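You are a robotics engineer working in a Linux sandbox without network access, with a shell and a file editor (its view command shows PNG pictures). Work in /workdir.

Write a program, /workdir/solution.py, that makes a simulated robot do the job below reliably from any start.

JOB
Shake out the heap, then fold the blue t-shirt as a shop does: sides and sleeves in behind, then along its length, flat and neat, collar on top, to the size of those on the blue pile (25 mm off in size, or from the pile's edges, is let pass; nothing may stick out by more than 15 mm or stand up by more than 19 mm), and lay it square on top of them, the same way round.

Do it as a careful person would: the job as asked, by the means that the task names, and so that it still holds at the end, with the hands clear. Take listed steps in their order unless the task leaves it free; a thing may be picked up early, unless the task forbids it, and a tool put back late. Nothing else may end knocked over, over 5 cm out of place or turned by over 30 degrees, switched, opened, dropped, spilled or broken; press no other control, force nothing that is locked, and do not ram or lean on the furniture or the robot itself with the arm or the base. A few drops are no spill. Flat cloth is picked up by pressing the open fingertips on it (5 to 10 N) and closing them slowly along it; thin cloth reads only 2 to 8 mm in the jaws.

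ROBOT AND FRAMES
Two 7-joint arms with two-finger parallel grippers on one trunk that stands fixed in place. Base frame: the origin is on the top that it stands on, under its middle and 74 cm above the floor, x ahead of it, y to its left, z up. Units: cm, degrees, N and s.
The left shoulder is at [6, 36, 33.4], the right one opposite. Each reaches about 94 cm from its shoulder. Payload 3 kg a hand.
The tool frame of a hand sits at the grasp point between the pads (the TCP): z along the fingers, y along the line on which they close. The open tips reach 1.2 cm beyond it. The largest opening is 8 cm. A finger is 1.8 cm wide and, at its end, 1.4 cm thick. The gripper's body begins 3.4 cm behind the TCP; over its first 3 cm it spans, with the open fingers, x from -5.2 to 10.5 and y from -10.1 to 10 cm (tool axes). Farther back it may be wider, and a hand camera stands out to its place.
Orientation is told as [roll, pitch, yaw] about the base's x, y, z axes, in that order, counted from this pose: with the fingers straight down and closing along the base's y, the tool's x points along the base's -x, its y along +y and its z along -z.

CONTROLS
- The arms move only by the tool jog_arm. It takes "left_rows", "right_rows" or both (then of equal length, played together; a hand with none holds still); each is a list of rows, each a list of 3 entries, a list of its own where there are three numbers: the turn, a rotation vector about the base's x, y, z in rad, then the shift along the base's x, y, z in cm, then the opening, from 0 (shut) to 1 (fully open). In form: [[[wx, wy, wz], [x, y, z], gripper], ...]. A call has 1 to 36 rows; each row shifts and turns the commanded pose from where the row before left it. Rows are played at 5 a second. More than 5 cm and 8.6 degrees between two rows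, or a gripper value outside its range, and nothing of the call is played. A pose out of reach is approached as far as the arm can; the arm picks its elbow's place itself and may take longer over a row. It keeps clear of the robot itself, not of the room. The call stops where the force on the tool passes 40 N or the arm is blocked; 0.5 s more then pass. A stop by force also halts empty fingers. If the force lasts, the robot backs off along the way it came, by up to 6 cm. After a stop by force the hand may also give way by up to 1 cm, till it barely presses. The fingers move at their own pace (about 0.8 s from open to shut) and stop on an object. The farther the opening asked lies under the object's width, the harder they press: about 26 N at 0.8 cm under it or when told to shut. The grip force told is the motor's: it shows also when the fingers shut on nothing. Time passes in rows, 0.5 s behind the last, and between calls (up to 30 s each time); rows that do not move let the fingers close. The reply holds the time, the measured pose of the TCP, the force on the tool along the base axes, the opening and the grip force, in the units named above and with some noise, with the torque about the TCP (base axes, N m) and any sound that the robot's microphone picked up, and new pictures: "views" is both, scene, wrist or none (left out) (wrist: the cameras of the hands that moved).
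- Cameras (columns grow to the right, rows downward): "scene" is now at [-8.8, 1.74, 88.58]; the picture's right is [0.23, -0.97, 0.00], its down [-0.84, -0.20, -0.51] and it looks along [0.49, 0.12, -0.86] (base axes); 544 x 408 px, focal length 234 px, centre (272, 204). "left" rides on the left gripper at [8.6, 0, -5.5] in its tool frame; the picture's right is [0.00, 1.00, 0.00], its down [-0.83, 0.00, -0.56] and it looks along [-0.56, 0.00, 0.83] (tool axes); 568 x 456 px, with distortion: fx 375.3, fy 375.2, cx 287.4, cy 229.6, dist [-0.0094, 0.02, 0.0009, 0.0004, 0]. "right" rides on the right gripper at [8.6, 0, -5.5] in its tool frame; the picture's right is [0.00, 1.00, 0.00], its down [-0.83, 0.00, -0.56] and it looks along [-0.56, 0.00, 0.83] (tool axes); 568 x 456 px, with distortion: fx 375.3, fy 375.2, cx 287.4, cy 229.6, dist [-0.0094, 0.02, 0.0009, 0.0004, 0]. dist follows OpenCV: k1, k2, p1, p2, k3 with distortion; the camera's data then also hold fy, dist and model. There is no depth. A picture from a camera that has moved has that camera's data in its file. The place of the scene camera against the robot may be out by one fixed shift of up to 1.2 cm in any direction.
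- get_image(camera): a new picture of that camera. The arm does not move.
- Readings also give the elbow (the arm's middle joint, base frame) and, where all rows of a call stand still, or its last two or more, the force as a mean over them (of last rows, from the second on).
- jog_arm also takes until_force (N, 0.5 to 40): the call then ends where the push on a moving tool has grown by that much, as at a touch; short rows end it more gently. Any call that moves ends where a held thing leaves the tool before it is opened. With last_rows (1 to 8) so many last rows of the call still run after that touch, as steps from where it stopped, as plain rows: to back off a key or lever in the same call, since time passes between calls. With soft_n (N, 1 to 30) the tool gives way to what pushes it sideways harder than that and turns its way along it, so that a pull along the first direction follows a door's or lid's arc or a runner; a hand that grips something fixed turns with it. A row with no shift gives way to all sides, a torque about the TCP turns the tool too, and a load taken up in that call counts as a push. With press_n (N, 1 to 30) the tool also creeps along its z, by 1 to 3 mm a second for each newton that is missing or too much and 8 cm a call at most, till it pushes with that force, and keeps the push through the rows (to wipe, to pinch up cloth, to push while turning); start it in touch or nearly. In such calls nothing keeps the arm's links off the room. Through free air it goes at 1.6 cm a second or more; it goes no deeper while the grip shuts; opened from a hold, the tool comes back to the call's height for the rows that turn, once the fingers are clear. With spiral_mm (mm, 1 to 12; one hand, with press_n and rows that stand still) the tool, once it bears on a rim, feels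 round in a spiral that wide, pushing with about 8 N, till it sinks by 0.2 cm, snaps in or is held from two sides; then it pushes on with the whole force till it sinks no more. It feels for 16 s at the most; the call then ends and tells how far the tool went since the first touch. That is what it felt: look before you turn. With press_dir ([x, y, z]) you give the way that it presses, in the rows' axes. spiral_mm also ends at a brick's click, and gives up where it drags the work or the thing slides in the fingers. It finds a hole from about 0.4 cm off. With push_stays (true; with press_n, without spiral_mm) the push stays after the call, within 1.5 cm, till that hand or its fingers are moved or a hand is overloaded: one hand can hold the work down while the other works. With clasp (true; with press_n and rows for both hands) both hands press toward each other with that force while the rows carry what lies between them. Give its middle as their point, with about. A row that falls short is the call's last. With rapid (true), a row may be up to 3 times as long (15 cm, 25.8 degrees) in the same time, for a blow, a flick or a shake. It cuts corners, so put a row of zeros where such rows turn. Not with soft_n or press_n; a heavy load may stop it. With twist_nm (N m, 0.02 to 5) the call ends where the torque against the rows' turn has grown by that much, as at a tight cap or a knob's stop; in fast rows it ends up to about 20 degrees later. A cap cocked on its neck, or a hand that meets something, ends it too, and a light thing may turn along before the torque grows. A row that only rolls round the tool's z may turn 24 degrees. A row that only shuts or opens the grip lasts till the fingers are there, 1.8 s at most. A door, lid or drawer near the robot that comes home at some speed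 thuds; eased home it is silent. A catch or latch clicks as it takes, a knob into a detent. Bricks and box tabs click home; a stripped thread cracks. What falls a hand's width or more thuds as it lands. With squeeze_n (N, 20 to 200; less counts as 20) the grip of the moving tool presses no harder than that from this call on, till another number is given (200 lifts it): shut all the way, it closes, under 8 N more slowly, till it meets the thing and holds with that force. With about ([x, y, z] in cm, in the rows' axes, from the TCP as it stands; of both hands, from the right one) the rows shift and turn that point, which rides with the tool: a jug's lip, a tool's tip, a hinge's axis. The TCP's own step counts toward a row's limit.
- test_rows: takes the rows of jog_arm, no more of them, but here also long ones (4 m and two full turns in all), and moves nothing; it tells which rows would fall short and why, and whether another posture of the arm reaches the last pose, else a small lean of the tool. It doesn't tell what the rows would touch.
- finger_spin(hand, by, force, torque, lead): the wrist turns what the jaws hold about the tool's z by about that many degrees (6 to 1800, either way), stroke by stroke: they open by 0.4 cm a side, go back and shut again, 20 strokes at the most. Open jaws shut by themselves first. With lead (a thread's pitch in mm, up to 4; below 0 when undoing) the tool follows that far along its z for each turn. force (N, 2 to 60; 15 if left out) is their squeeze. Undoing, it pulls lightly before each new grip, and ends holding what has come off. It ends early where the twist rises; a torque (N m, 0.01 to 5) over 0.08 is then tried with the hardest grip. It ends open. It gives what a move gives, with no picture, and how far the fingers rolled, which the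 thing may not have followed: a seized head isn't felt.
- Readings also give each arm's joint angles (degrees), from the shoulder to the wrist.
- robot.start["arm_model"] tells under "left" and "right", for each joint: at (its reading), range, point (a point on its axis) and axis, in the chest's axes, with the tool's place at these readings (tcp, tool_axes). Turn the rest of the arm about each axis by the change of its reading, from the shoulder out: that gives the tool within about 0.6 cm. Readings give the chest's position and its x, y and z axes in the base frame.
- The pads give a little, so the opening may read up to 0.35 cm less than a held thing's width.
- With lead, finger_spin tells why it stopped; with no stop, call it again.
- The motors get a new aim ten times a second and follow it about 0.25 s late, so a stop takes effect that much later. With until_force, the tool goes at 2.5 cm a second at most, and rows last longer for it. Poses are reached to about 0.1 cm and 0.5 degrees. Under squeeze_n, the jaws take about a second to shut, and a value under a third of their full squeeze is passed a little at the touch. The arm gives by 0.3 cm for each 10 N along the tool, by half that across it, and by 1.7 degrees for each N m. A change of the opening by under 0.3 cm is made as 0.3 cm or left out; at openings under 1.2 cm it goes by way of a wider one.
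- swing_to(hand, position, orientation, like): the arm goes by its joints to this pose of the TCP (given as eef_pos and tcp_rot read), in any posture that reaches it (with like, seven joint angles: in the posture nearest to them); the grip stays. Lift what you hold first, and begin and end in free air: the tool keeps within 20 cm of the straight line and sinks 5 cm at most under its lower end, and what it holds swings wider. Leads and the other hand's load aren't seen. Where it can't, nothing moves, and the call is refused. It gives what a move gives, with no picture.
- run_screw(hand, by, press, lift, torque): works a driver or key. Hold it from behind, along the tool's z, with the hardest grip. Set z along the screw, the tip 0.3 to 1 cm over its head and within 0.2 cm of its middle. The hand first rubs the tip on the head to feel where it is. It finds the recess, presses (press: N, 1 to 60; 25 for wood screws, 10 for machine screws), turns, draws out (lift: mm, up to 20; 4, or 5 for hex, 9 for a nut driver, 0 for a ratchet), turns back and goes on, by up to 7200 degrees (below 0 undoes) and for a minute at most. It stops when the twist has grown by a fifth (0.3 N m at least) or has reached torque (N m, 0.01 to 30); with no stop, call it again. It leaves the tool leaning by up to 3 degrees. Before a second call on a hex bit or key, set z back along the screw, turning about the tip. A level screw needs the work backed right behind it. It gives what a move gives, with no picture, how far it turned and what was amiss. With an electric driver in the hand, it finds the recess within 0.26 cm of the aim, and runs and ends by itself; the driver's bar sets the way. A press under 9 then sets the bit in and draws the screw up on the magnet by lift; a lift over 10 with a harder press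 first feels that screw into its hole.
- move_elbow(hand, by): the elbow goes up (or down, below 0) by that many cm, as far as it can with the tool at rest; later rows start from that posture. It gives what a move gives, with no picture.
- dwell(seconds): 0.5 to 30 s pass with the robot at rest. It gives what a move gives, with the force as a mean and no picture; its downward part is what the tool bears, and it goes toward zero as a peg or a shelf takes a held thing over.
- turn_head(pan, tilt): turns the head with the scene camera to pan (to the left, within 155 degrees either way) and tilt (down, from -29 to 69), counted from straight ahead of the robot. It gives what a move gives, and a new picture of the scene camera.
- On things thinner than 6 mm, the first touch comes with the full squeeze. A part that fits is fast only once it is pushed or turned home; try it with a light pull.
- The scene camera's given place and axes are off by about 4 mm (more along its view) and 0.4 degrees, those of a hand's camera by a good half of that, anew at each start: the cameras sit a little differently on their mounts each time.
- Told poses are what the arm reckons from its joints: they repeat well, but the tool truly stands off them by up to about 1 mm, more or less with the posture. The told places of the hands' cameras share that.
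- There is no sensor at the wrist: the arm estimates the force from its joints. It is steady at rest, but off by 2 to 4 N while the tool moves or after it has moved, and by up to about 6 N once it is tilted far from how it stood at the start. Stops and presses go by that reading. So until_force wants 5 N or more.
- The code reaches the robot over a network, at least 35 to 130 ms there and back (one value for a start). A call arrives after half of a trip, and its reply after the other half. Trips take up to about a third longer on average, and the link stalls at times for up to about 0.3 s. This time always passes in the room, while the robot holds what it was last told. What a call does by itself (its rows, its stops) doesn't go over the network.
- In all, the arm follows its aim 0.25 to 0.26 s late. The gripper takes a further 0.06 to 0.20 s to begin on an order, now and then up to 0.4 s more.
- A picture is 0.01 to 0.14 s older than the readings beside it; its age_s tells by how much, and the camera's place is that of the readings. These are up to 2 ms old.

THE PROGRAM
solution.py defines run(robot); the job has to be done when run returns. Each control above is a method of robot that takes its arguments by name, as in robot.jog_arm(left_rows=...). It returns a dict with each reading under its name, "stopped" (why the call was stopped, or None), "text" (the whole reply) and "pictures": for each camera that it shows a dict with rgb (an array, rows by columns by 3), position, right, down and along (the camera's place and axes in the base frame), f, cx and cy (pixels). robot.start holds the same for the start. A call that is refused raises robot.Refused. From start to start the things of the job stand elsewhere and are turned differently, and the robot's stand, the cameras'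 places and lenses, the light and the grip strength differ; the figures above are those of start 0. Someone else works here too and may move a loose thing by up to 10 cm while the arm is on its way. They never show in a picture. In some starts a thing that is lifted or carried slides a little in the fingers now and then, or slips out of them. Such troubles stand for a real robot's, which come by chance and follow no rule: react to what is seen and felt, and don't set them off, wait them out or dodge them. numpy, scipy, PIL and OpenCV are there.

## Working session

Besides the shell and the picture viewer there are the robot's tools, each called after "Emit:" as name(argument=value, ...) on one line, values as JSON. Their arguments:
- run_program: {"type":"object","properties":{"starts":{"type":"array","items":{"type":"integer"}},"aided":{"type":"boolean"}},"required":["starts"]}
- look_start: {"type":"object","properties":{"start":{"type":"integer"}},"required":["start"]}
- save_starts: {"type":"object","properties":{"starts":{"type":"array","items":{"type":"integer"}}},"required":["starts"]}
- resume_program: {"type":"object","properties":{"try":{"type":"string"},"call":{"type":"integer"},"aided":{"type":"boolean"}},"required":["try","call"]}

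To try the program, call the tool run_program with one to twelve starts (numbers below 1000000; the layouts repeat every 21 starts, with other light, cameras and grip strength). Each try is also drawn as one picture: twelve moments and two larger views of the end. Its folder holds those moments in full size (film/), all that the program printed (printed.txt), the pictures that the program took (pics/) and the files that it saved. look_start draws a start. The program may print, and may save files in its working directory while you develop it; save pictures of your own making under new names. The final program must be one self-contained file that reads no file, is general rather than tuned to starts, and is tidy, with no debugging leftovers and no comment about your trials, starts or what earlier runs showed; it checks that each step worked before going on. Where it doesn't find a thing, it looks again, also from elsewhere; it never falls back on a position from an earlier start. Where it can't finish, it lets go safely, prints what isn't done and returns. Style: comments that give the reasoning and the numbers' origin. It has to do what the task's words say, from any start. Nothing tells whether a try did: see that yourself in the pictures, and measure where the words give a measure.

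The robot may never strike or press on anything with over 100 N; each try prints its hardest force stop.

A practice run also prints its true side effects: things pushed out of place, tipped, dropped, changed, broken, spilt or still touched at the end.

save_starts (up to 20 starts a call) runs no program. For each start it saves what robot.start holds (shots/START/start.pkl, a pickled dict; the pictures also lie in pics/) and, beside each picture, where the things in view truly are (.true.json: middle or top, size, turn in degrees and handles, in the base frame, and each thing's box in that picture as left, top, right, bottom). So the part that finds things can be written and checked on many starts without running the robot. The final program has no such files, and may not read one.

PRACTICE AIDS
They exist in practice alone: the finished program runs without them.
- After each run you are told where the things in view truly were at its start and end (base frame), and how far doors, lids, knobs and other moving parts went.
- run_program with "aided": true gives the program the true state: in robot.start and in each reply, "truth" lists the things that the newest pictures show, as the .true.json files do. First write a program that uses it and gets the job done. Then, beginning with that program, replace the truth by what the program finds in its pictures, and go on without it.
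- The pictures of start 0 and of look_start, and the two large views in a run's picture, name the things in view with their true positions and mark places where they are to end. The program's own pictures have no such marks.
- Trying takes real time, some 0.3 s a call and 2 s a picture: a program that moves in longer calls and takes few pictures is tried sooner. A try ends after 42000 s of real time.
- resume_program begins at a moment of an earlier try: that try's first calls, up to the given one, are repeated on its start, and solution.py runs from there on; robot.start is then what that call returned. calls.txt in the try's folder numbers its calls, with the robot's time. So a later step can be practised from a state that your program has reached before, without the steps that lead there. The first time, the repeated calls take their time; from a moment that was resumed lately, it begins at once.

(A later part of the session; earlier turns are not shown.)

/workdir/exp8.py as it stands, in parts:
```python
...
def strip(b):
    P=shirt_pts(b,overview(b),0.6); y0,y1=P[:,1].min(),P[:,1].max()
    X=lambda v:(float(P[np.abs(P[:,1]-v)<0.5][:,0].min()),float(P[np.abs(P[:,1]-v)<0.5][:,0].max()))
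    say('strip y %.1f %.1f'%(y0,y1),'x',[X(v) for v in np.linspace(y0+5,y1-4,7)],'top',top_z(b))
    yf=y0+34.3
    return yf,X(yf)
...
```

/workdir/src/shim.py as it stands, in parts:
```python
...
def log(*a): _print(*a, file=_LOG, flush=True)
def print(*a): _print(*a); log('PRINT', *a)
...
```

```bash
cd /workdir; cat src/c_pile.py src/shim.py; cat mk
```

```text
# ---------------------------------------------------------------- the pile

def find_pile(bot):
    """The pile is the blue thing that fills its rectangle. Look closely at what the head sees,
    then along the table."""
    seen = View(bot.state['pictures']['scene'], PILE_TOP).things()
    places = sorted((MAP[thing].mean(0) for thing in seen), key=lambda p: -p[1])
    for x, y in places + [(36, y) for y in (60, 35, 10, -15)]:
        at = np.array([np.clip(x, 30, 42), y])
        view = look(bot, at, PILE_TOP)
        for thing in view.things():
            pile = Rect.around(MAP[thing], 0)
            full = thing.sum() * CELL ** 2 > 0.88 * pile.length * pile.width  # the collar's notch is 5 %
            whole = np.linalg.norm(pile.centre - at) < 14 and 22 < pile.width < pile.length < 42
            ink = pile.local(MAP[thing & view.ink])
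            if full and whole and len(ink):
                if np.median(ink[:, 0]) < 0:  # the print lies in the half away from the collar
                    raise Failed('the pile lies with its collars away from the robot')
                bot.pile, bot.outline, bot.print_place = pile, outline(thing, pile), print_start(ink)
                return
    raise Failed('the pile was not found')


def outline(thing, pile):
    """48 points round a thing's edge, in the pile's axes."""
    edge = pile.local(MAP[thing & ~ndi.binary_erosion(thing)])
    return edge[np.argsort(heading(edge.T))[np.linspace(0, len(edge) - 1, 48).astype(int)]]


def fit_outline(cloth, edge, guess):
    """The pile's pose within 12 cm and 30 degrees of the guess that lays the points of its edge
    on the cloth's outline, and the misfit from 0 to 1. The errors are capped, so cloth that
    touches the pile or a hidden stretch of edge does not draw the fit aside."""
    depth = (ndi.distance_transform_edt(cloth) - ndi.distance_transform_edt(~cloth)) * CELL
    a, b = guess.length / 2, guess.width / 2
    inner = [(x, y) for x in np.linspace(6 - a, a - 2, 4) for y in np.linspace(2 - b, b - 2, 4)]
    x, y = np.vstack([edge, inner]).T
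    best = np.r_[guess.centre, guess.angle]
    for reach, cap in ((12, 3), (2, 1.5), (0.5, 0.8)):
        steps = np.linspace(-reach, reach, 13)
        poses = best + np.stack(np.meshgrid(steps, steps, 2.5 * steps), -1).reshape(-1, 3)
        cos, sin = unit(poses[:, 2:])
        places = np.array([poses[:, :1] + cos * x - sin * y, poses[:, 1:2] + sin * x + cos * y])
        error = ndi.map_coordinates(depth, (MAP[0, 0, :, None, None] - places) / CELL, order=1, mode='nearest')
        error[:, len(edge):] = np.minimum(error[:, len(edge):], 0)
        misfit = np.minimum(np.abs(error), cap).mean(1) / cap
        best = poses[misfit.argmin()]
    return guess.moved(best[:2], best[2]), misfit.min()


def see_pile(bot, z):
    """Measure where the pile is now; look from other places if its outline does not fit."""
    fits = []
    for shift in ((0, 0), (0, 12), (0, -12)):
        fits.append(fit_outline(look(bot, bot.pile.centre + shift, z).cloth, bot.outline, bot.pile))
        bot.pile, misfit = min(fits, key=lambda fit: fit[1])
        if misfit < 0.5:
            return
    if misfit > 0.65:
        raise Failed('the pile is not where it should be')


# The pile is slid by the left hand's open fingers, flat against one face. A pose is (x, y, angle).
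# A push is (face, ahead, aside, turn): face is the way it goes, counted from the pile's u.
# A board pushed at a spot beside its middle turns by spot * way / r^2, where r is how far from the
# middle it bears on the table. While that spot lies between the fingers, it follows the hand.
BEARING = 260  # r^2: between 150 for a board that bears all over and 450 for one on its corners
SLANT = 0.2  # aside over ahead; more, and the fingers would slide along the face
END_TURN = 1.35  # degrees a cm; the shirts overhang the board's ends, and sharper turns twist them on it


def offset(x, y, angle, ahead, aside):
    cos, sin = unit(angle)
    return x + ahead * cos - aside * sin, y + ahead * sin + aside * cos


def slid(pose, push, t=1.0):
    """The pile's pose after that share of the push."""
    (x, y, angle), (face, ahead, aside, turn) = pose, push
    return (*offset(x, y, angle + face + turn * t / 2, ahead * t, aside * t), angle + turn * t)


def halves(pile, face):
    """How far from the middle the fingers meet a face, and half the face's length. They meet the
    collar end between the collar's tips, and the folded end at its bulge."""
    a, b = pile.length / 2, pile.width / 2
    return np.where(face % 180, b, np.where(face % 360, a + 0.9, a - 0.4)), np.where(face % 180, a - 0.5, b)


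def possible(pile, face, ahead, aside, turn):
    """The nearest push that the pile follows. The fingers, 5.4 cm to each side, both meet the face
    till they are half way to its corner, and the push may act 3.5 cm farther out."""
    depth, width = halves(pile, face)
    aside, most = np.clip(aside, -SLANT * ahead, SLANT * ahead), (width / 2 + 3.5) * ahead
    turn = np.clip(turn, *(np.degrees((s * most - depth * aside) / BEARING) for s in (-1, 1)))
    turn = np.where(face % 180, turn, np.clip(turn, -END_TURN * ahead, END_TURN * ahead))
    return np.array([face, ahead, aside, turn])


def fingers(pile, pose, push, t, gap=0):
    """Where the TCP is during the push, and the way it pushes. The fingertips stand 2 cm ahead of it."""
    (x, y, angle), (face, ahead, aside, turn) = slid(pose, push, t), push
    depth, width = halves(pile, face)
    spot = np.clip(-(BEARING * np.radians(turn) + depth * aside) / ahead, -width / 2, width / 2)
    return (*offset(x, y, angle + face, -depth - gap - 2, spot), angle + face)


def clear(bot, pose, push, least_y):
    """Whether the pile has room for the push, and the arm can do it."""
    pile, (foot_x, foot_y), ok = bot.pile, bot.arm['left'].shoulder[:2], True

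    def room(x, y, angle):
        """The middle keeps 10 cm inside the far edge and within reach, and the edges left of least_y
        and off the left arm's foot, which is 9.5 cm in radius."""
        along, aside = offset(0, 0, -angle, foot_x - x, foot_y - y)
        foot = np.hypot(np.maximum(abs(along) - pile.length / 2, 0), np.maximum(abs(aside) - pile.width / 2, 0))
        cos, sin = abs(unit(angle))
        right = y - sin * pile.length / 2 - cos * pile.width / 2
        return np.minimum.reduce([47 - x, x - 27, 68 - y, right - least_y, foot - 10.8])

    needed = min(0, room(*pile.centre, pile.angle) - 0.2)
    for t in np.linspace(0, 1, 6):
        x, y, way = fingers(pile, pose, push, t)
        wrist = np.hypot(*offset(x - foot_x, y - foot_y, way, -13, 0))
        outward = abs(nearest_angle(way - heading((x - foot_x, y - foot_y)), 0, 360)) < 50  # twists the forearm
        ok = ok & (27 < wrist) & (wrist < 70) & ~outward & (y > least_y + 10) & (room(*slid(pose, push, t)) > needed)
    x, y, _ = slid(pose, push)
    return ok & ((x > 33) | (y > 45))  # close before the arm's foot, the hand could not get behind it again


def miss(pose, goal):
    """How far a pose is off, in cm; 3 degrees shift the pile's corners by about 1 cm."""
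    return np.sqrt((pose[0] - goal.centre[0]) ** 2 + (pose[1] - goal.centre[1]) ** 2 + (pose[2] - goal.angle) ** 2 / 9)


def next_push(bot, goal, least_y, care):
    """Try all series of up to four pushes, the last aimed at the goal and the others from a fixed
    choice, and give the first push of the best series; None where it is best to leave the pile be.
    A push costs 1, a little more if it is long or, as the last, turns sharply. Each cm left over
    costs care, and no push is counted on to come nearer than 0.8 cm."""
    pile = bot.pile
    face, ahead, slant, bend = (a.ravel() for a in np.meshgrid(
        (0, 90, 180, 270), (2, 4, 7, 10, 13, 17, 21, 26, 32, 39), (-0.17, 0, 0.17), (-2.6, -1.3, 0, 1.3, 2.6)))
    choice = np.unique(possible(pile, face, ahead, slant * ahead, bend * ahead), axis=1)
    poses, cost, first = np.r_[pile.centre, pile.angle][:, None], np.ones(1), None
    least, best = care * miss(poses, goal)[0], None
    for number in range(1, 5):
        x, y, angle = poses
        way, middle = goal.centre[:, None] - [x, y], (angle + goal.angle) / 2
        face = 90 * np.round((heading(way) - middle) / 90)
        ahead, aside = offset(0, 0, -middle - face, *way)
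        last = possible(pile, face, np.maximum(ahead, 0.3), aside, goal.angle - angle)
        total = cost + (last[1] + 10 * abs(last[3]) / last[1]) / 60 + care * np.maximum(miss(slid(poses, last), goal), 0.8)
        total[~clear(bot, poses, last, least_y)] = np.inf
        if total.min(initial=np.inf) < least:
            least, best = total.min(), (last if first is None else first)[:, total.argmin()]
        if number == 4 or least < number + 1 + 0.8 * care:  # no longer series can be better
            break
        i, k = np.nonzero(clear(bot, poses[:, :, None], choice[:, None], least_y))
        first = choice[:, k] if first is None else first[:, i]
        poses, cost = np.array(slid(poses[:, i], choice[:, k])), cost[i] + 1 + choice[1, k] / 60
        order = np.argsort(cost)  # of the ways to the same 1.5 cm and 4 degrees, keep the cheapest
        keep = order[np.unique(np.round(poses[:, order].T / [1.5, 1.5, 4]) @ [1e6, 1e3, 1], return_index=True)[1]]
        poses, cost, first = poses[:, keep], cost[keep], first[:, keep]
    return best


def slide_pile(bot, push):
    pile, foot = bot.pile, bot.arm['left'].shoulder[:2]
    pose = (*pile.centre, pile.angle)

    def hand(t, gap, z):
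        # Leant by 38 degrees, the gripper's body stays off the shirts, and at z = 1.7 the fingertips
        # bear on the board. Higher up, the hand stands out from the shoulder so as not to fold the arm.
        *p, way = fingers(pile, pose, push, t, gap)
        wrist = p - 13 * unit(way) - foot
        out = max(0, 23 + 0.7 * z - np.linalg.norm(wrist))
        return np.r_[p + out * unit(heading(p - foot)), z], tool(way - 182, *38 * unit(way)), 1

    slide = [hand(t, 0, 1.7) for t in np.linspace(0, 1, 9)]
    away = [hand(1, 2.5, 2), hand(1, 3.5, 10), hand(1, 3.5, 17)]
    bot.move(left=hand(0, 4, 17), ease=False, **FAST)
    bot.prepare(ease=False, left=[hand(0, 3.5, 1.7)] + slide + away)
    for gap in (3.5, 7):  # a corner of the board may stand out from under the shirts
        bot.move(left=hand(0, gap, 8), ease=False)
        if not bot.move(left=hand(0, gap, 1.7), ease=False, step=1, touch=True, until_force=10):
            break
    else:
        raise Failed('something lies where the fingers should go down')
    for t, part in ((0.5, slide), (1, away)):  # half way is the best guess if the push is cut short
        *centre, angle = slid(pose, push, t)
        bot.pile = pile.moved(centre, angle)
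        bot.move(left=part, ease=False, step=1.5 if part is slide else 4.8)


def steer(bot, goal, least_y, z, care):
    """Push and look till another push is not worth while. Gives how far the pile is off then.
    Each push shifts the shirts a little on their board, so the later ones must gain more."""
    mishaps = 0
    for pushes in range(10):
        push = next_push(bot, goal, least_y, care if pushes < 6 else min(care, 1))
        if push is None or mishaps > 2:
            break
        try:
            slide_pile(bot, push)
        except Failed as why:
            print('A push went wrong:', why)
            withdraw(bot)
            mishaps += 1
        see_pile(bot, z)
    return miss((*bot.pile.centre, bot.pile.angle), goal)


def fetch_pile(bot, fold):
    """Bring the pile in line with the folded shirt, collar end toward it; the shirt follows the
    hands, so a few cm do not matter. The gap of 8 cm leaves room for the hands, and for the shirt's
    lower half to straighten before it meets the pile. Much nearer than x = 40, the right arm
    would meet the left one over the pile."""
    see_pile(bot, PILE_TOP)
    bot.home = bot.pile
    x, y = fold.centre
    goal = bot.pile.moved((np.clip(x, 42, 44), y + 8 + bot.pile.length / 2), 90)
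    if steer(bot, goal, y + 3, PILE_TOP, care=0.7) > 6:
        raise Failed('the pile could not be brought to the shirt')


def return_pile(bot, z):
    if steer(bot, bot.home, -12, z, care=2) > 3.5:  # the board may be 1.5 cm farther off than the shirts
        raise Failed('the pile is not back in its place')
    bot.home = None


# ================================================================ development only
import time as _time
_LOG = open('log.txt', 'w')
np.set_printoptions(precision=1, suppress=True, linewidth=200)
_print = print
def log(*a): _print(*a, file=_LOG, flush=True)
def print(*a): _print(*a); log('PRINT', *a)
Rect.__repr__ = lambda s: 'Rect(%.1f %.1f a=%.1f %.1fx%.1f)' % (*s.centre, s.angle, s.length, s.width)
_call = Bot.call
FILM = True
class _Cap(Exception): pass
def _logged(s, name, **k):
    if FILM and name == 'jog_arm' and k.get('views', 'none') == 'none' and (0 in s.grip.values()): k['views'] = 'scene'
    t = _time.time(); s.n = getattr(s, 'n', 0) + 1
    try: st = _call(s, name, **k)
    except Failed as e: log(s.n, name, 'REFUSED', e); raise
    log(s.n, name, 't=%.1f real=%.0f' % (st['time'], _time.time() - t), *[x for h in HANDS for x in (h[0].upper(), st[h + '_eef_pos'], np.round(st[h + '_tcp_rot']).astype(int).tolist(), st[h + '_opening'], 'F', st[h + '_wrist_force'], 'E', np.round(st[h + '_elbow']).astype(int).tolist())], st.get('stopped') or '')
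    for c, p in (st.get('pictures') or {}).items(): log('   pic', c, int(p['rgb'][::37, ::41].sum()))
    if st['time'] > CAP or _time.time() - _T0 > REAL: print('CAP'); raise _Cap
    for t in st.get('truth') or []:
        if 'neck' in t: log('   truth', t['own_corners'], t['neck'], t['lies_open'], t['top_z'], t['corners'], t['centre'])
    return st
Bot.call = _logged
def things(b): return [(t['name'][:5], *t['centre'][:2], t['yaw']) for t in b.state.get('truth') or [] if 'own_corners' not in t]
def cloth(b): return ([t for t in b.state.get('truth') or [] if 'neck' in t] or [None])[0]
def held(b):
    t = cloth(b)
    if t is None: return ''
    d = both(lambda h: np.linalg.norm(np.array(t['own_corners']) - b.pos(h), axis=1))
    return {h: (int(d[h].argmin()), float(d[h].min().round(1))) for h in HANDS}
def stereo(b, c, name):
    for dy in (-7, 7):
        b.move(left=([c[0] + 9, c[1] + dy, 40], tool(0, -34), 1), views='wrist', exact=False, **FAST); log('STEREO', name, b.n)
def _wrap(name, after=None):
    f = globals()[name]
    def g(b, *a, **k):
        log('==', name, *a)
        if name in ('fold_sides', 'fold_length', 'draw_onto_pile', 'pick_up', 'take_lowest'): b.stage = name
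        if name in ('see_strip', 'check_stack') and FORCE == [name]: f(b, *a, **k); FORCE.clear(); raise Failed('forced')
        r = f(b, *a, **k)
        x = after(b, r, *a) if after else ''
        if name in ('see_pile', 'slide_pile', 'widen', 'pinch', 'find_pile', 'hold_up'): log('-->', name, r, x)
        elif after or r is not None: _print('%3d t=%.0f' % (b.n, b.state['time']), name, '' if r is None else r, x or ''); log('-->', name, r, x)
        return r
    globals()[name] = g
top_z = lambda b: 'top_z %s' % (cloth(b) or {}).get('top_z')
def sides(b, name):
    f = b.pile.at(b.pile.length / 2, 0)
    try:
        b.move(left=[([57, f[1] - 3, 24], tool(-178, -10), 1), ([60, f[1] - 3, 11.5], tool(-178, -25), 1)], views='wrist', exact=False, **FAST); log('SIDE', name, b.n)
        b.move(left=[([57, f[1] + 3, 24], tool(-150, -10), 1), ([f[0] + 2, f[1] + 12, 24], tool(-90, 0, -15), 1), ([f[0] + 2, f[1] + 12, 10], tool(-90, 0, -28), 1)], views='wrist', exact=False, **FAST); log('END', name, b.n)
        b.move(left=([f[0] + 2, f[1] + 12, 25], tool(-90, 0, -10), 1), exact=False, **FAST)
    except Failed as e: print('side view', e); withdraw(b)
_flare = flare
def flare(b):
    f = _flare(b); print('flare', round(f, 2)); return f
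_wrap('find_pile', lambda b, r: (b.pile, things(b)))
_wrap('see_pile', lambda b, r, z: (b.pile, things(b)))
_wrap('hold_up', lambda b, r: held(b))
_wrap('pinch', lambda b, r, t, *a: ' '.join('%s %s %s %s' % (h[0], b.pos(h), b.state[h + '_opening'], b.state[h + '_wrist_force'][2]) for h in t))
_wrap('pinch_through', lambda b, r, *a: [b.state[h + '_opening'] for h in HANDS])
_wrap('see_strip', lambda b, r: top_z(b))
_wrap('see_packet', lambda b, r, t: top_z(b))
_wrap('check_stack', lambda b, r, p: top_z(b))
_wrap('return_pile', lambda b, r, z: (top_z(b), STEREO and z > 5 and stereo(b, b.pile.centre, 'end')))
_wrap('widen')
for _n in ('pick_up', 'take_lowest', 'change_corner', 'lay_face_up', 'fold_line', 'fold_sides', 'fold_length', 'fetch_pile', 'draw_onto_pile', 'clear_pile', 'withdraw'): _wrap(_n)
_wrap('slide_pile', lambda b, r, p: (p, b.pile))
_require = Bot.require
def _soft(s, ok, flaw):
    if not ok: print('FLAW', flaw)
    if not any(w in flaw for w in LENIENT): _require(s, ok, flaw)
Bot.require = _soft
STEREO = True
LENIENT = ()
CAP, REAL, _T0 = 1600, 11500, _time.time()
FORCE = []
_check = Bot.check_hold
def _slip(s, hands=HANDS):
    if FORCE == [getattr(s, 'stage', '')] and min(s.pos(h)[2] for h in HANDS) > 20:
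        h = 'left' if FORCE.pop() == 'fold_length' else 'right'
        print('forced slip', h); s.move(**{h: [(None, None, 0.6)] * 3})
    _check(s, hands)
Bot.check_hold = _slip
ATTEMPTS = 3
RANDOM = []
_corner = corner
def corner(points, toward, among=True):
    if not RANDOM: return _corner(points, toward, among)
    rng = RANDOM.pop()
    inner = points[among & (cKDTree(points).query_ball_point(points, 2.5, return_length=True) > 300)]
    return inner[rng.integers(len(inner))], rng.uniform(0, 360)

_run = run
def run(robot):
    FORCE[:] = [k for x, k in ((53.16, 'see_strip'), (61.87, 'see_strip'), (62.16, 'fold_length'), (56.36, 'fold_sides')) if abs(robot.start['left_eef_pos'][0] - x) < 0.035]
    print('FORCE', FORCE)
    if not FORCE: RANDOM.append(np.random.default_rng(int(100 * robot.start['left_eef_pos'][0])))
    try: _run(robot)
    except _Cap: pass
#!/bin/bash
cd /workdir; cat src/a_robot.py src/b_see.py src/c_pile.py src/d_cloth.py > core.py; cat core.py "$@" > solution.py
```

```bash
cd /workdir; head -60 runs/024_start5/log.txt | cut -c1-330
```

```text
PRINT FORCE []
1 turn_head t=1.2 real=1 L [61.38, 15.09, 34.85] [0, 0, 0] 8.0 F [-0.1, 0.0, -0.1] E [17, 32, 64] R [55.02, -38.13, 35.56] [0, 0, 0] 8.0 F [0.1, 0.2, 0.0] E [8, -36, 66] 
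   pic scene 63464
   truth [[42.9, 20.2, 0.4], [45.6, 9.8, 0.2], [31.2, 18.9, 1.2], [49.7, 17.7, 0.1]] [40.6, -0.1, 0.5] 0.12 14.4 [[50.8, 19.9, 0.3], [29.2, 17.4, 0.7], [36.6, -0.1, 1.0], [51.3, 4.5, 6.1]] [43.8, 10.8, 4.4]
== find_pile
2 jog_arm t=3.1 real=2 L [47.66, 55.66, 45.01] [0, 34, 0] 8.0 F [-1.6, -1.8, -1.5] E [16, 39, 64] R [49.99, -37.96, 26.01] [10, 0, 90] 8.0 F [-0.3, 0.7, 0.6] E [10, -37, 66] 
   pic right 80993
   pic left 73569
   truth [[42.9, 20.2, 0.4], [45.6, 9.8, 0.2], [31.2, 18.9, 1.2], [49.7, 17.7, 0.1]] [40.6, -0.1, 0.5] 0.12 14.4 [[50.8, 19.9, 0.3], [29.2, 17.4, 0.7], [36.6, -0.1, 1.0], [51.3, 4.5, 6.1]] [43.8, 10.8, 4.4]
--> find_pile None (Rect(33.6 59.0 a=-4.4 35.4x27.5), [('folde', 32.9, 58.9, 86.0)])
== pick_up
3 jog_arm t=6.5 real=3 L [43.04, -0.0, 51.03] [-8, 28, -5] 8.0 F [-4.2, -1.3, 0.7] E [15, 30, 64] R [49.95, -38.0, 26.07] [10, 0, 90] 8.0 F [0.5, 0.4, -1.6] E [10, -37, 66] 
   pic right 65294
   pic left 76961
   truth [[42.9, 20.2, 0.4], [45.6, 9.8, 0.2], [31.2, 18.9, 1.2], [49.7, 17.7, 0.1]] [40.6, -0.1, 0.5] 0.12 14.4 [[50.8, 19.9, 0.3], [29.2, 17.4, 0.7], [36.6, -0.1, 1.0], [51.3, 4.5, 6.1]] [43.8, 10.8, 4.4]
4 jog_arm t=9.2 real=2 L [47.11, 41.95, 40.01] [0, 0, -90] 8.0 F [-2.4, -1.2, 0.4] E [-1, 40, 65] R [39.96, -11.98, 27.98] [0, 0, 108] 8.0 F [1.0, -2.2, 0.5] E [3, -35, 66] 
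   truth [[42.9, 20.2, 0.4], [45.6, 9.8, 0.2], [31.2, 18.9, 1.2], [49.7, 17.7, 0.1]] [40.6, -0.1, 0.5] 0.12 14.4 [[50.8, 19.9, 0.3], [29.2, 17.4, 0.7], [36.6, -0.1, 1.0], [51.3, 4.5, 6.1]] [43.8, 10.8, 4.4]
5 jog_arm t=10.4 real=1 L [47.17, 41.92, 40.04] [0, 0, -90] 8.0 F [-1.0, 0.3, 0.2] E [-1, 40, 65] R [44.3, 10.43, 19.98] [0, 0, 107] 8.0 F [-1.4, -2.3, -1.3] E [20, -24, 61] 
   truth [[42.9, 20.2, 0.4], [45.6, 9.8, 0.2], [31.2, 18.9, 1.2], [49.7, 17.7, 0.1]] [40.6, -0.1, 0.5] 0.12 14.4 [[50.8, 19.9, 0.3], [29.2, 17.4, 0.7], [36.6, -0.1, 1.0], [51.3, 4.5, 6.1]] [43.8, 10.8, 4.4]
== pinch {'right': ([np.float64(44.25), np.float64(10.5), 1.45], array([[ 0.3, -1. ,  0. ],
       [-1. , -0.3,  0. ],
       [ 0. ,  0. , -1. ]]))} 1.0
6 jog_arm t=11.5 real=20 L [47.19, 41.89, 40.03] [0, 0, -90] 8.0 F [-1.7, -0.4, -0.2] E [0, 40, 65] R [44.25, 10.55, 8.54] [0, 0, 107] 8.0 F [0.0, -1.6, 0.7] E [24, -21, 56] 
   truth [[42.9, 20.2, 0.4], [45.7, 9.8, 0.2], [31.1, 18.8, 1.2], [49.7, 17.7, 0.1]] [40.6, -0.2, 0.5] 0.12 11.7 [[50.7, 20.1, 3.7], [29.1, 17.3, 0.7], [36.6, -0.1, 1.0], [51.4, 4.2, 5.3]] [43.8, 10.8, 3.8]
7 jog_arm t=14.3 real=137 L [47.19, 41.87, 40.03] [0, 0, -90] 8.0 F [-1.7, -0.4, -0.8] E [0, 40, 65] R [44.62, 10.74, 4.17] [0, 0, 108] 8.0 F [1.4, -1.5, 5.1] E [26, -20, 53] stopped in row 7 (right hand): the force on the tool passed its limit at 41 N (the readings are from after the stop); the commanded pose is now the measure
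   pic scene 70430
   truth [[42.8, 20.6, 0.3], [45.7, 9.9, 0.1], [31.0, 18.7, 1.2], [49.8, 17.9, 0.1]] [40.2, -0.5, 0.4] 0.13 10.1 [[51.5, 20.7, 3.2], [29.0, 17.2, 0.7], [36.1, 0.0, 0.9], [52.1, 5.3, 5.3]] [44.0, 11.0, 2.4]
8 jog_arm t=15.8 real=72 L [47.19, 41.87, 40.03] [0, 0, -90] 8.0 F [-1.7, -0.3, -0.7] E [0, 40, 65] R [44.57, 10.68, 4.4] [0, 0, 108] 3.29 F [-1.5, -0.8, 3.9] E [26, -20, 54] 
   pic scene 70523
   truth [[42.8, 20.6, 0.3], [45.8, 10.0, 0.1], [30.9, 18.6, 1.2], [49.8, 17.9, 0.1]] [40.2, -0.6, 0.4] 0.13 9.9 [[51.4, 20.4, 4.4], [29.0, 17.0, 0.7], [36.1, 0.0, 0.9], [52.0, 5.0, 4.8]] [44.0, 11.0, 2.6]
--> pinch None r [44.6 10.7  4.4] 3.29 3.9
--> pick_up right 
== take_lowest right
9 jog_arm t=19.1 real=125 L [46.89, 33.17, 36.02] [0, 0, -90] 8.0 F [-2.3, -2.7, 0.1] E [0, 40, 65] R [45.97, 9.97, 79.91] [-18, -64, 101] 1.08 F [0.3, 2.1, -2.7] E [9, -32, 66] 
   pic scene 66015
   truth [[42.4, 22.1, 67.1], [46.9, 17.6, 72.6], [50.1, 18.0, 52.4], [54.6, 13.6, 46.1]] [46.5, 12.0, 45.3] 0.08 85.5 [[42.4, 22.9, 70.0], [43.3, 5.6, 73.1], [52.2, 4.2, 48.4], [56.4, 18.1, 59.1]] [47.8, 13.8, 66.5]
10 jog_arm t=21.5 real=81 L [46.89, 33.16, 36.01] [0, 0, -90] 8.0 F [-1.3, -1.8, 0.1] E [0, 40, 65] R [45.97, 9.96, 79.91] [-19, -64, 102] 1.08 F [0.9, 0.4, -2.7] E [9, -32, 66] 
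   pic scene 66551
   truth [[43.1, 21.2, 66.3], [46.7, 17.4, 72.5], [50.1, 17.9, 52.1], [55.3, 12.9, 45.6]] [46.2, 11.7, 45.0] 0.08 85.3 [[50.7, 22.9, 70.5], [38.8, 18.2, 77.1], [45.1, 4.1, 71.2], [56.5, 12.9, 47.1]] [47.8, 13.5, 66.3]
11 jog_arm t=25.5 real=134 L [45.97, 17.95, 30.0] [0, 10, -90] 8.0 F [-0.9, -2.1, 0.3] E [6, 35, 66] R [45.99, -37.91, 39.99] [10, -10, 89] 1.05 F [-0.6, -0.2, -2.5] E [2, -38, 66] 
   pic right 48426
   pic left 75604
   truth [[44.2, -28.4, 18.9], [45.1, -37.0, 27.8], [43.7, -36.2, 9.7], [55.5, -36.6, 3.0]] [47.2, -42.0, 4.3] 0.09 42.6 [[53.9, -29.8, 15.2], [39.2, -30.6, 29.0], [43.3, -46.7, 36.3], [54.8, -45.8, 6.7]] [47.0, -38.0, 24.1]
PRINT Taking hold again: the shirt is not in view
== take_lowest right
12 jog_arm t=28.8 real=110 L [47.1, 32.87, 36.02] [0, 0, -90] 8.0 F [-1.5, -0.1, -2.4] E [1, 39, 65] R [46.07, 9.9, 80.01] [-18, -64, 101] 1.05 F [-0.6, 3.5, -1.5] E [9, -32, 66] 
   pic scene 67101
   truth [[45.1, 21.5, 65.5], [47.0, 17.2, 72.1], [49.9, 20.3, 52.4], [55.3, 14.6, 45.8]] [47.4, 13.8, 45.2] 0.08 85.1 [[49.7, 24.5, 53.6], [39.3, 17.5, 76.5], [45.4, 3.8, 72.1], [56.6, 14.9, 48.1]] [48.1, 14.1, 66.2]
13 jog_arm t=31.9 real=108 L [47.09, 32.89, 36.03] [0, 0, -90] 8.0 F [-3.5, -1.7, -1.8] E [1, 39, 65] R [45.95, 10.04, 80.0] [-19, -64, 102] 1.05 F [1.6, 0.0, -2.3] E [9, -32, 66] 
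   pic scene 66715
   truth [[44.7, 21.8, 65.2], [46.9, 16.9, 71.9], [49.3, 19.4, 52.0], [54.4, 12.1, 45.5]] [46.4, 12.1, 45.2] 0.08 85.1 [[52.2, 23.3, 70.3], [39.1, 17.1, 76.1], [45.3, 3.9, 72.2], [55.7, 12.2, 46.8]] [47.8, 13.5, 66.0]
14 jog_arm t=36.3 real=133 L [45.92, 18.17, 29.98] [0, 10, -90] 8.0 F [-3.0, -0.2, -1.4] E [6, 35, 66] R [46.01, -38.04, 40.03] [10, -10, 89] 1.02 F [-0.7, 2.3, -1.1] E [2, -38, 66] 
   pic right 45686
   pic left 74918
   truth [[44.3, -29.4, 18.2], [45.5, -37.6, 28.2], [43.3, -35.9, 9.7], [54.4, -38.5, 2.9]] [46.6, -41.4, 4.2] 0.09 42.6 [[54.1, -31.2, 14.9], [38.9, -32.3, 28.1], [43.3, -46.8, 36.3], [54.2, -46.7, 5.5]] [46.8, -38.3, 24.0]
PRINT Taking hold again: the shirt is not in view
== withdraw
15 jog_arm t=38.0 real=55 L [45.91, 18.16, 29.98] [0, 10, -90] 8.0 F [-3.0, -0.2, -1.4] E [6, 35, 66] R [40.0, -37.99, 19.98] [10, -10, 89] 1.02 F [-0.4, -1.2, -0.3] E [4, -38, 66] 
   pic scene 67428
   truth [[38.7, -30.8, 0.2], [39.3, -37.2, 7.5], [42.0, -35.2, 0.1], [55.2, -38.1, 0.1]] [47.4, -40.7, 0.3] 0.11 22.6 [[38.5, -27.7, 2.6], [34.2, -43.4, 16.0], [52.8, -47.3, 0.5], [56.9, -36.7, 0.8]] [41.9, -39.2, 8.2]
```

```bash
cd /workdir; for n in 1 2 4 5 6 7 8 9 0 3 14 19; do echo "=== $n"; python3 - <<E
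import re
t=0;last=''
for l in open('runs/024_start$n/log.txt'):
    m=re.match(r'(\d+) \w+ t=([\d.]+)',l)
    if m: t=m.group(2); c=m.group(1)
    if re.match(r'(--> hold_up|PRINT|== take_l|== pick_up|--> widen|== lay_face|--> see_strip|--> pinch_through|--> see_packet)',l):
        s=re.sub(r'np.float64\(([-\d.]+)\)',lambda m:'%.1f'%float(m.group(1)),l.strip())
        s=re.sub(r'(\d+\.\d\d)\d+',r'\1',s)
        if s.startswith('--> widen'): last=s[9:]; continue
        print(c,t,s[:130], ('span'+last) if 'hold_up' in s else '')
E
done 2>&1 | sed 's/PRINT //; s/Taking hold again/THA/; s/--> //; s/== //'
```

```text
=1
Traceback (most recent call last):
  File "<stdin>", line 10, in <module>
NameError: name 'c' is not defined
=2
Traceback (most recent call last):
  File "<stdin>", line 10, in <module>
NameError: name 'c' is not defined
=4
Traceback (most recent call last):
  File "<stdin>", line 10, in <module>
NameError: name 'c' is not defined
=5
Traceback (most recent call last):
  File "<stdin>", line 10, in <module>
NameError: name 'c' is not defined
=6
Traceback (most recent call last):
  File "<stdin>", line 10, in <module>
NameError: name 'c' is not defined
=7
Traceback (most recent call last):
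  File "<stdin>", line 10, in <module>
NameError: name 'c' is not defined
=8
Traceback (most recent call last):
  File "<stdin>", line 10, in <module>
NameError: name 'c' is not defined
=9
Traceback (most recent call last):
  File "<stdin>", line 10, in <module>
NameError: name 'c' is not defined
=0
Traceback (most recent call last):
  File "<stdin>", line 10, in <module>
NameError: name 'c' is not defined
=3
Traceback (most recent call last):
  File "<stdin>", line 10, in <module>
NameError: name 'c' is not defined
=14
Traceback (most recent call last):
  File "<stdin>", line 10, in <module>
NameError: name 'c' is not defined
=19
Traceback (most recent call last):
  File "<stdin>", line 10, in <module>
NameError: name 'c' is not defined
```

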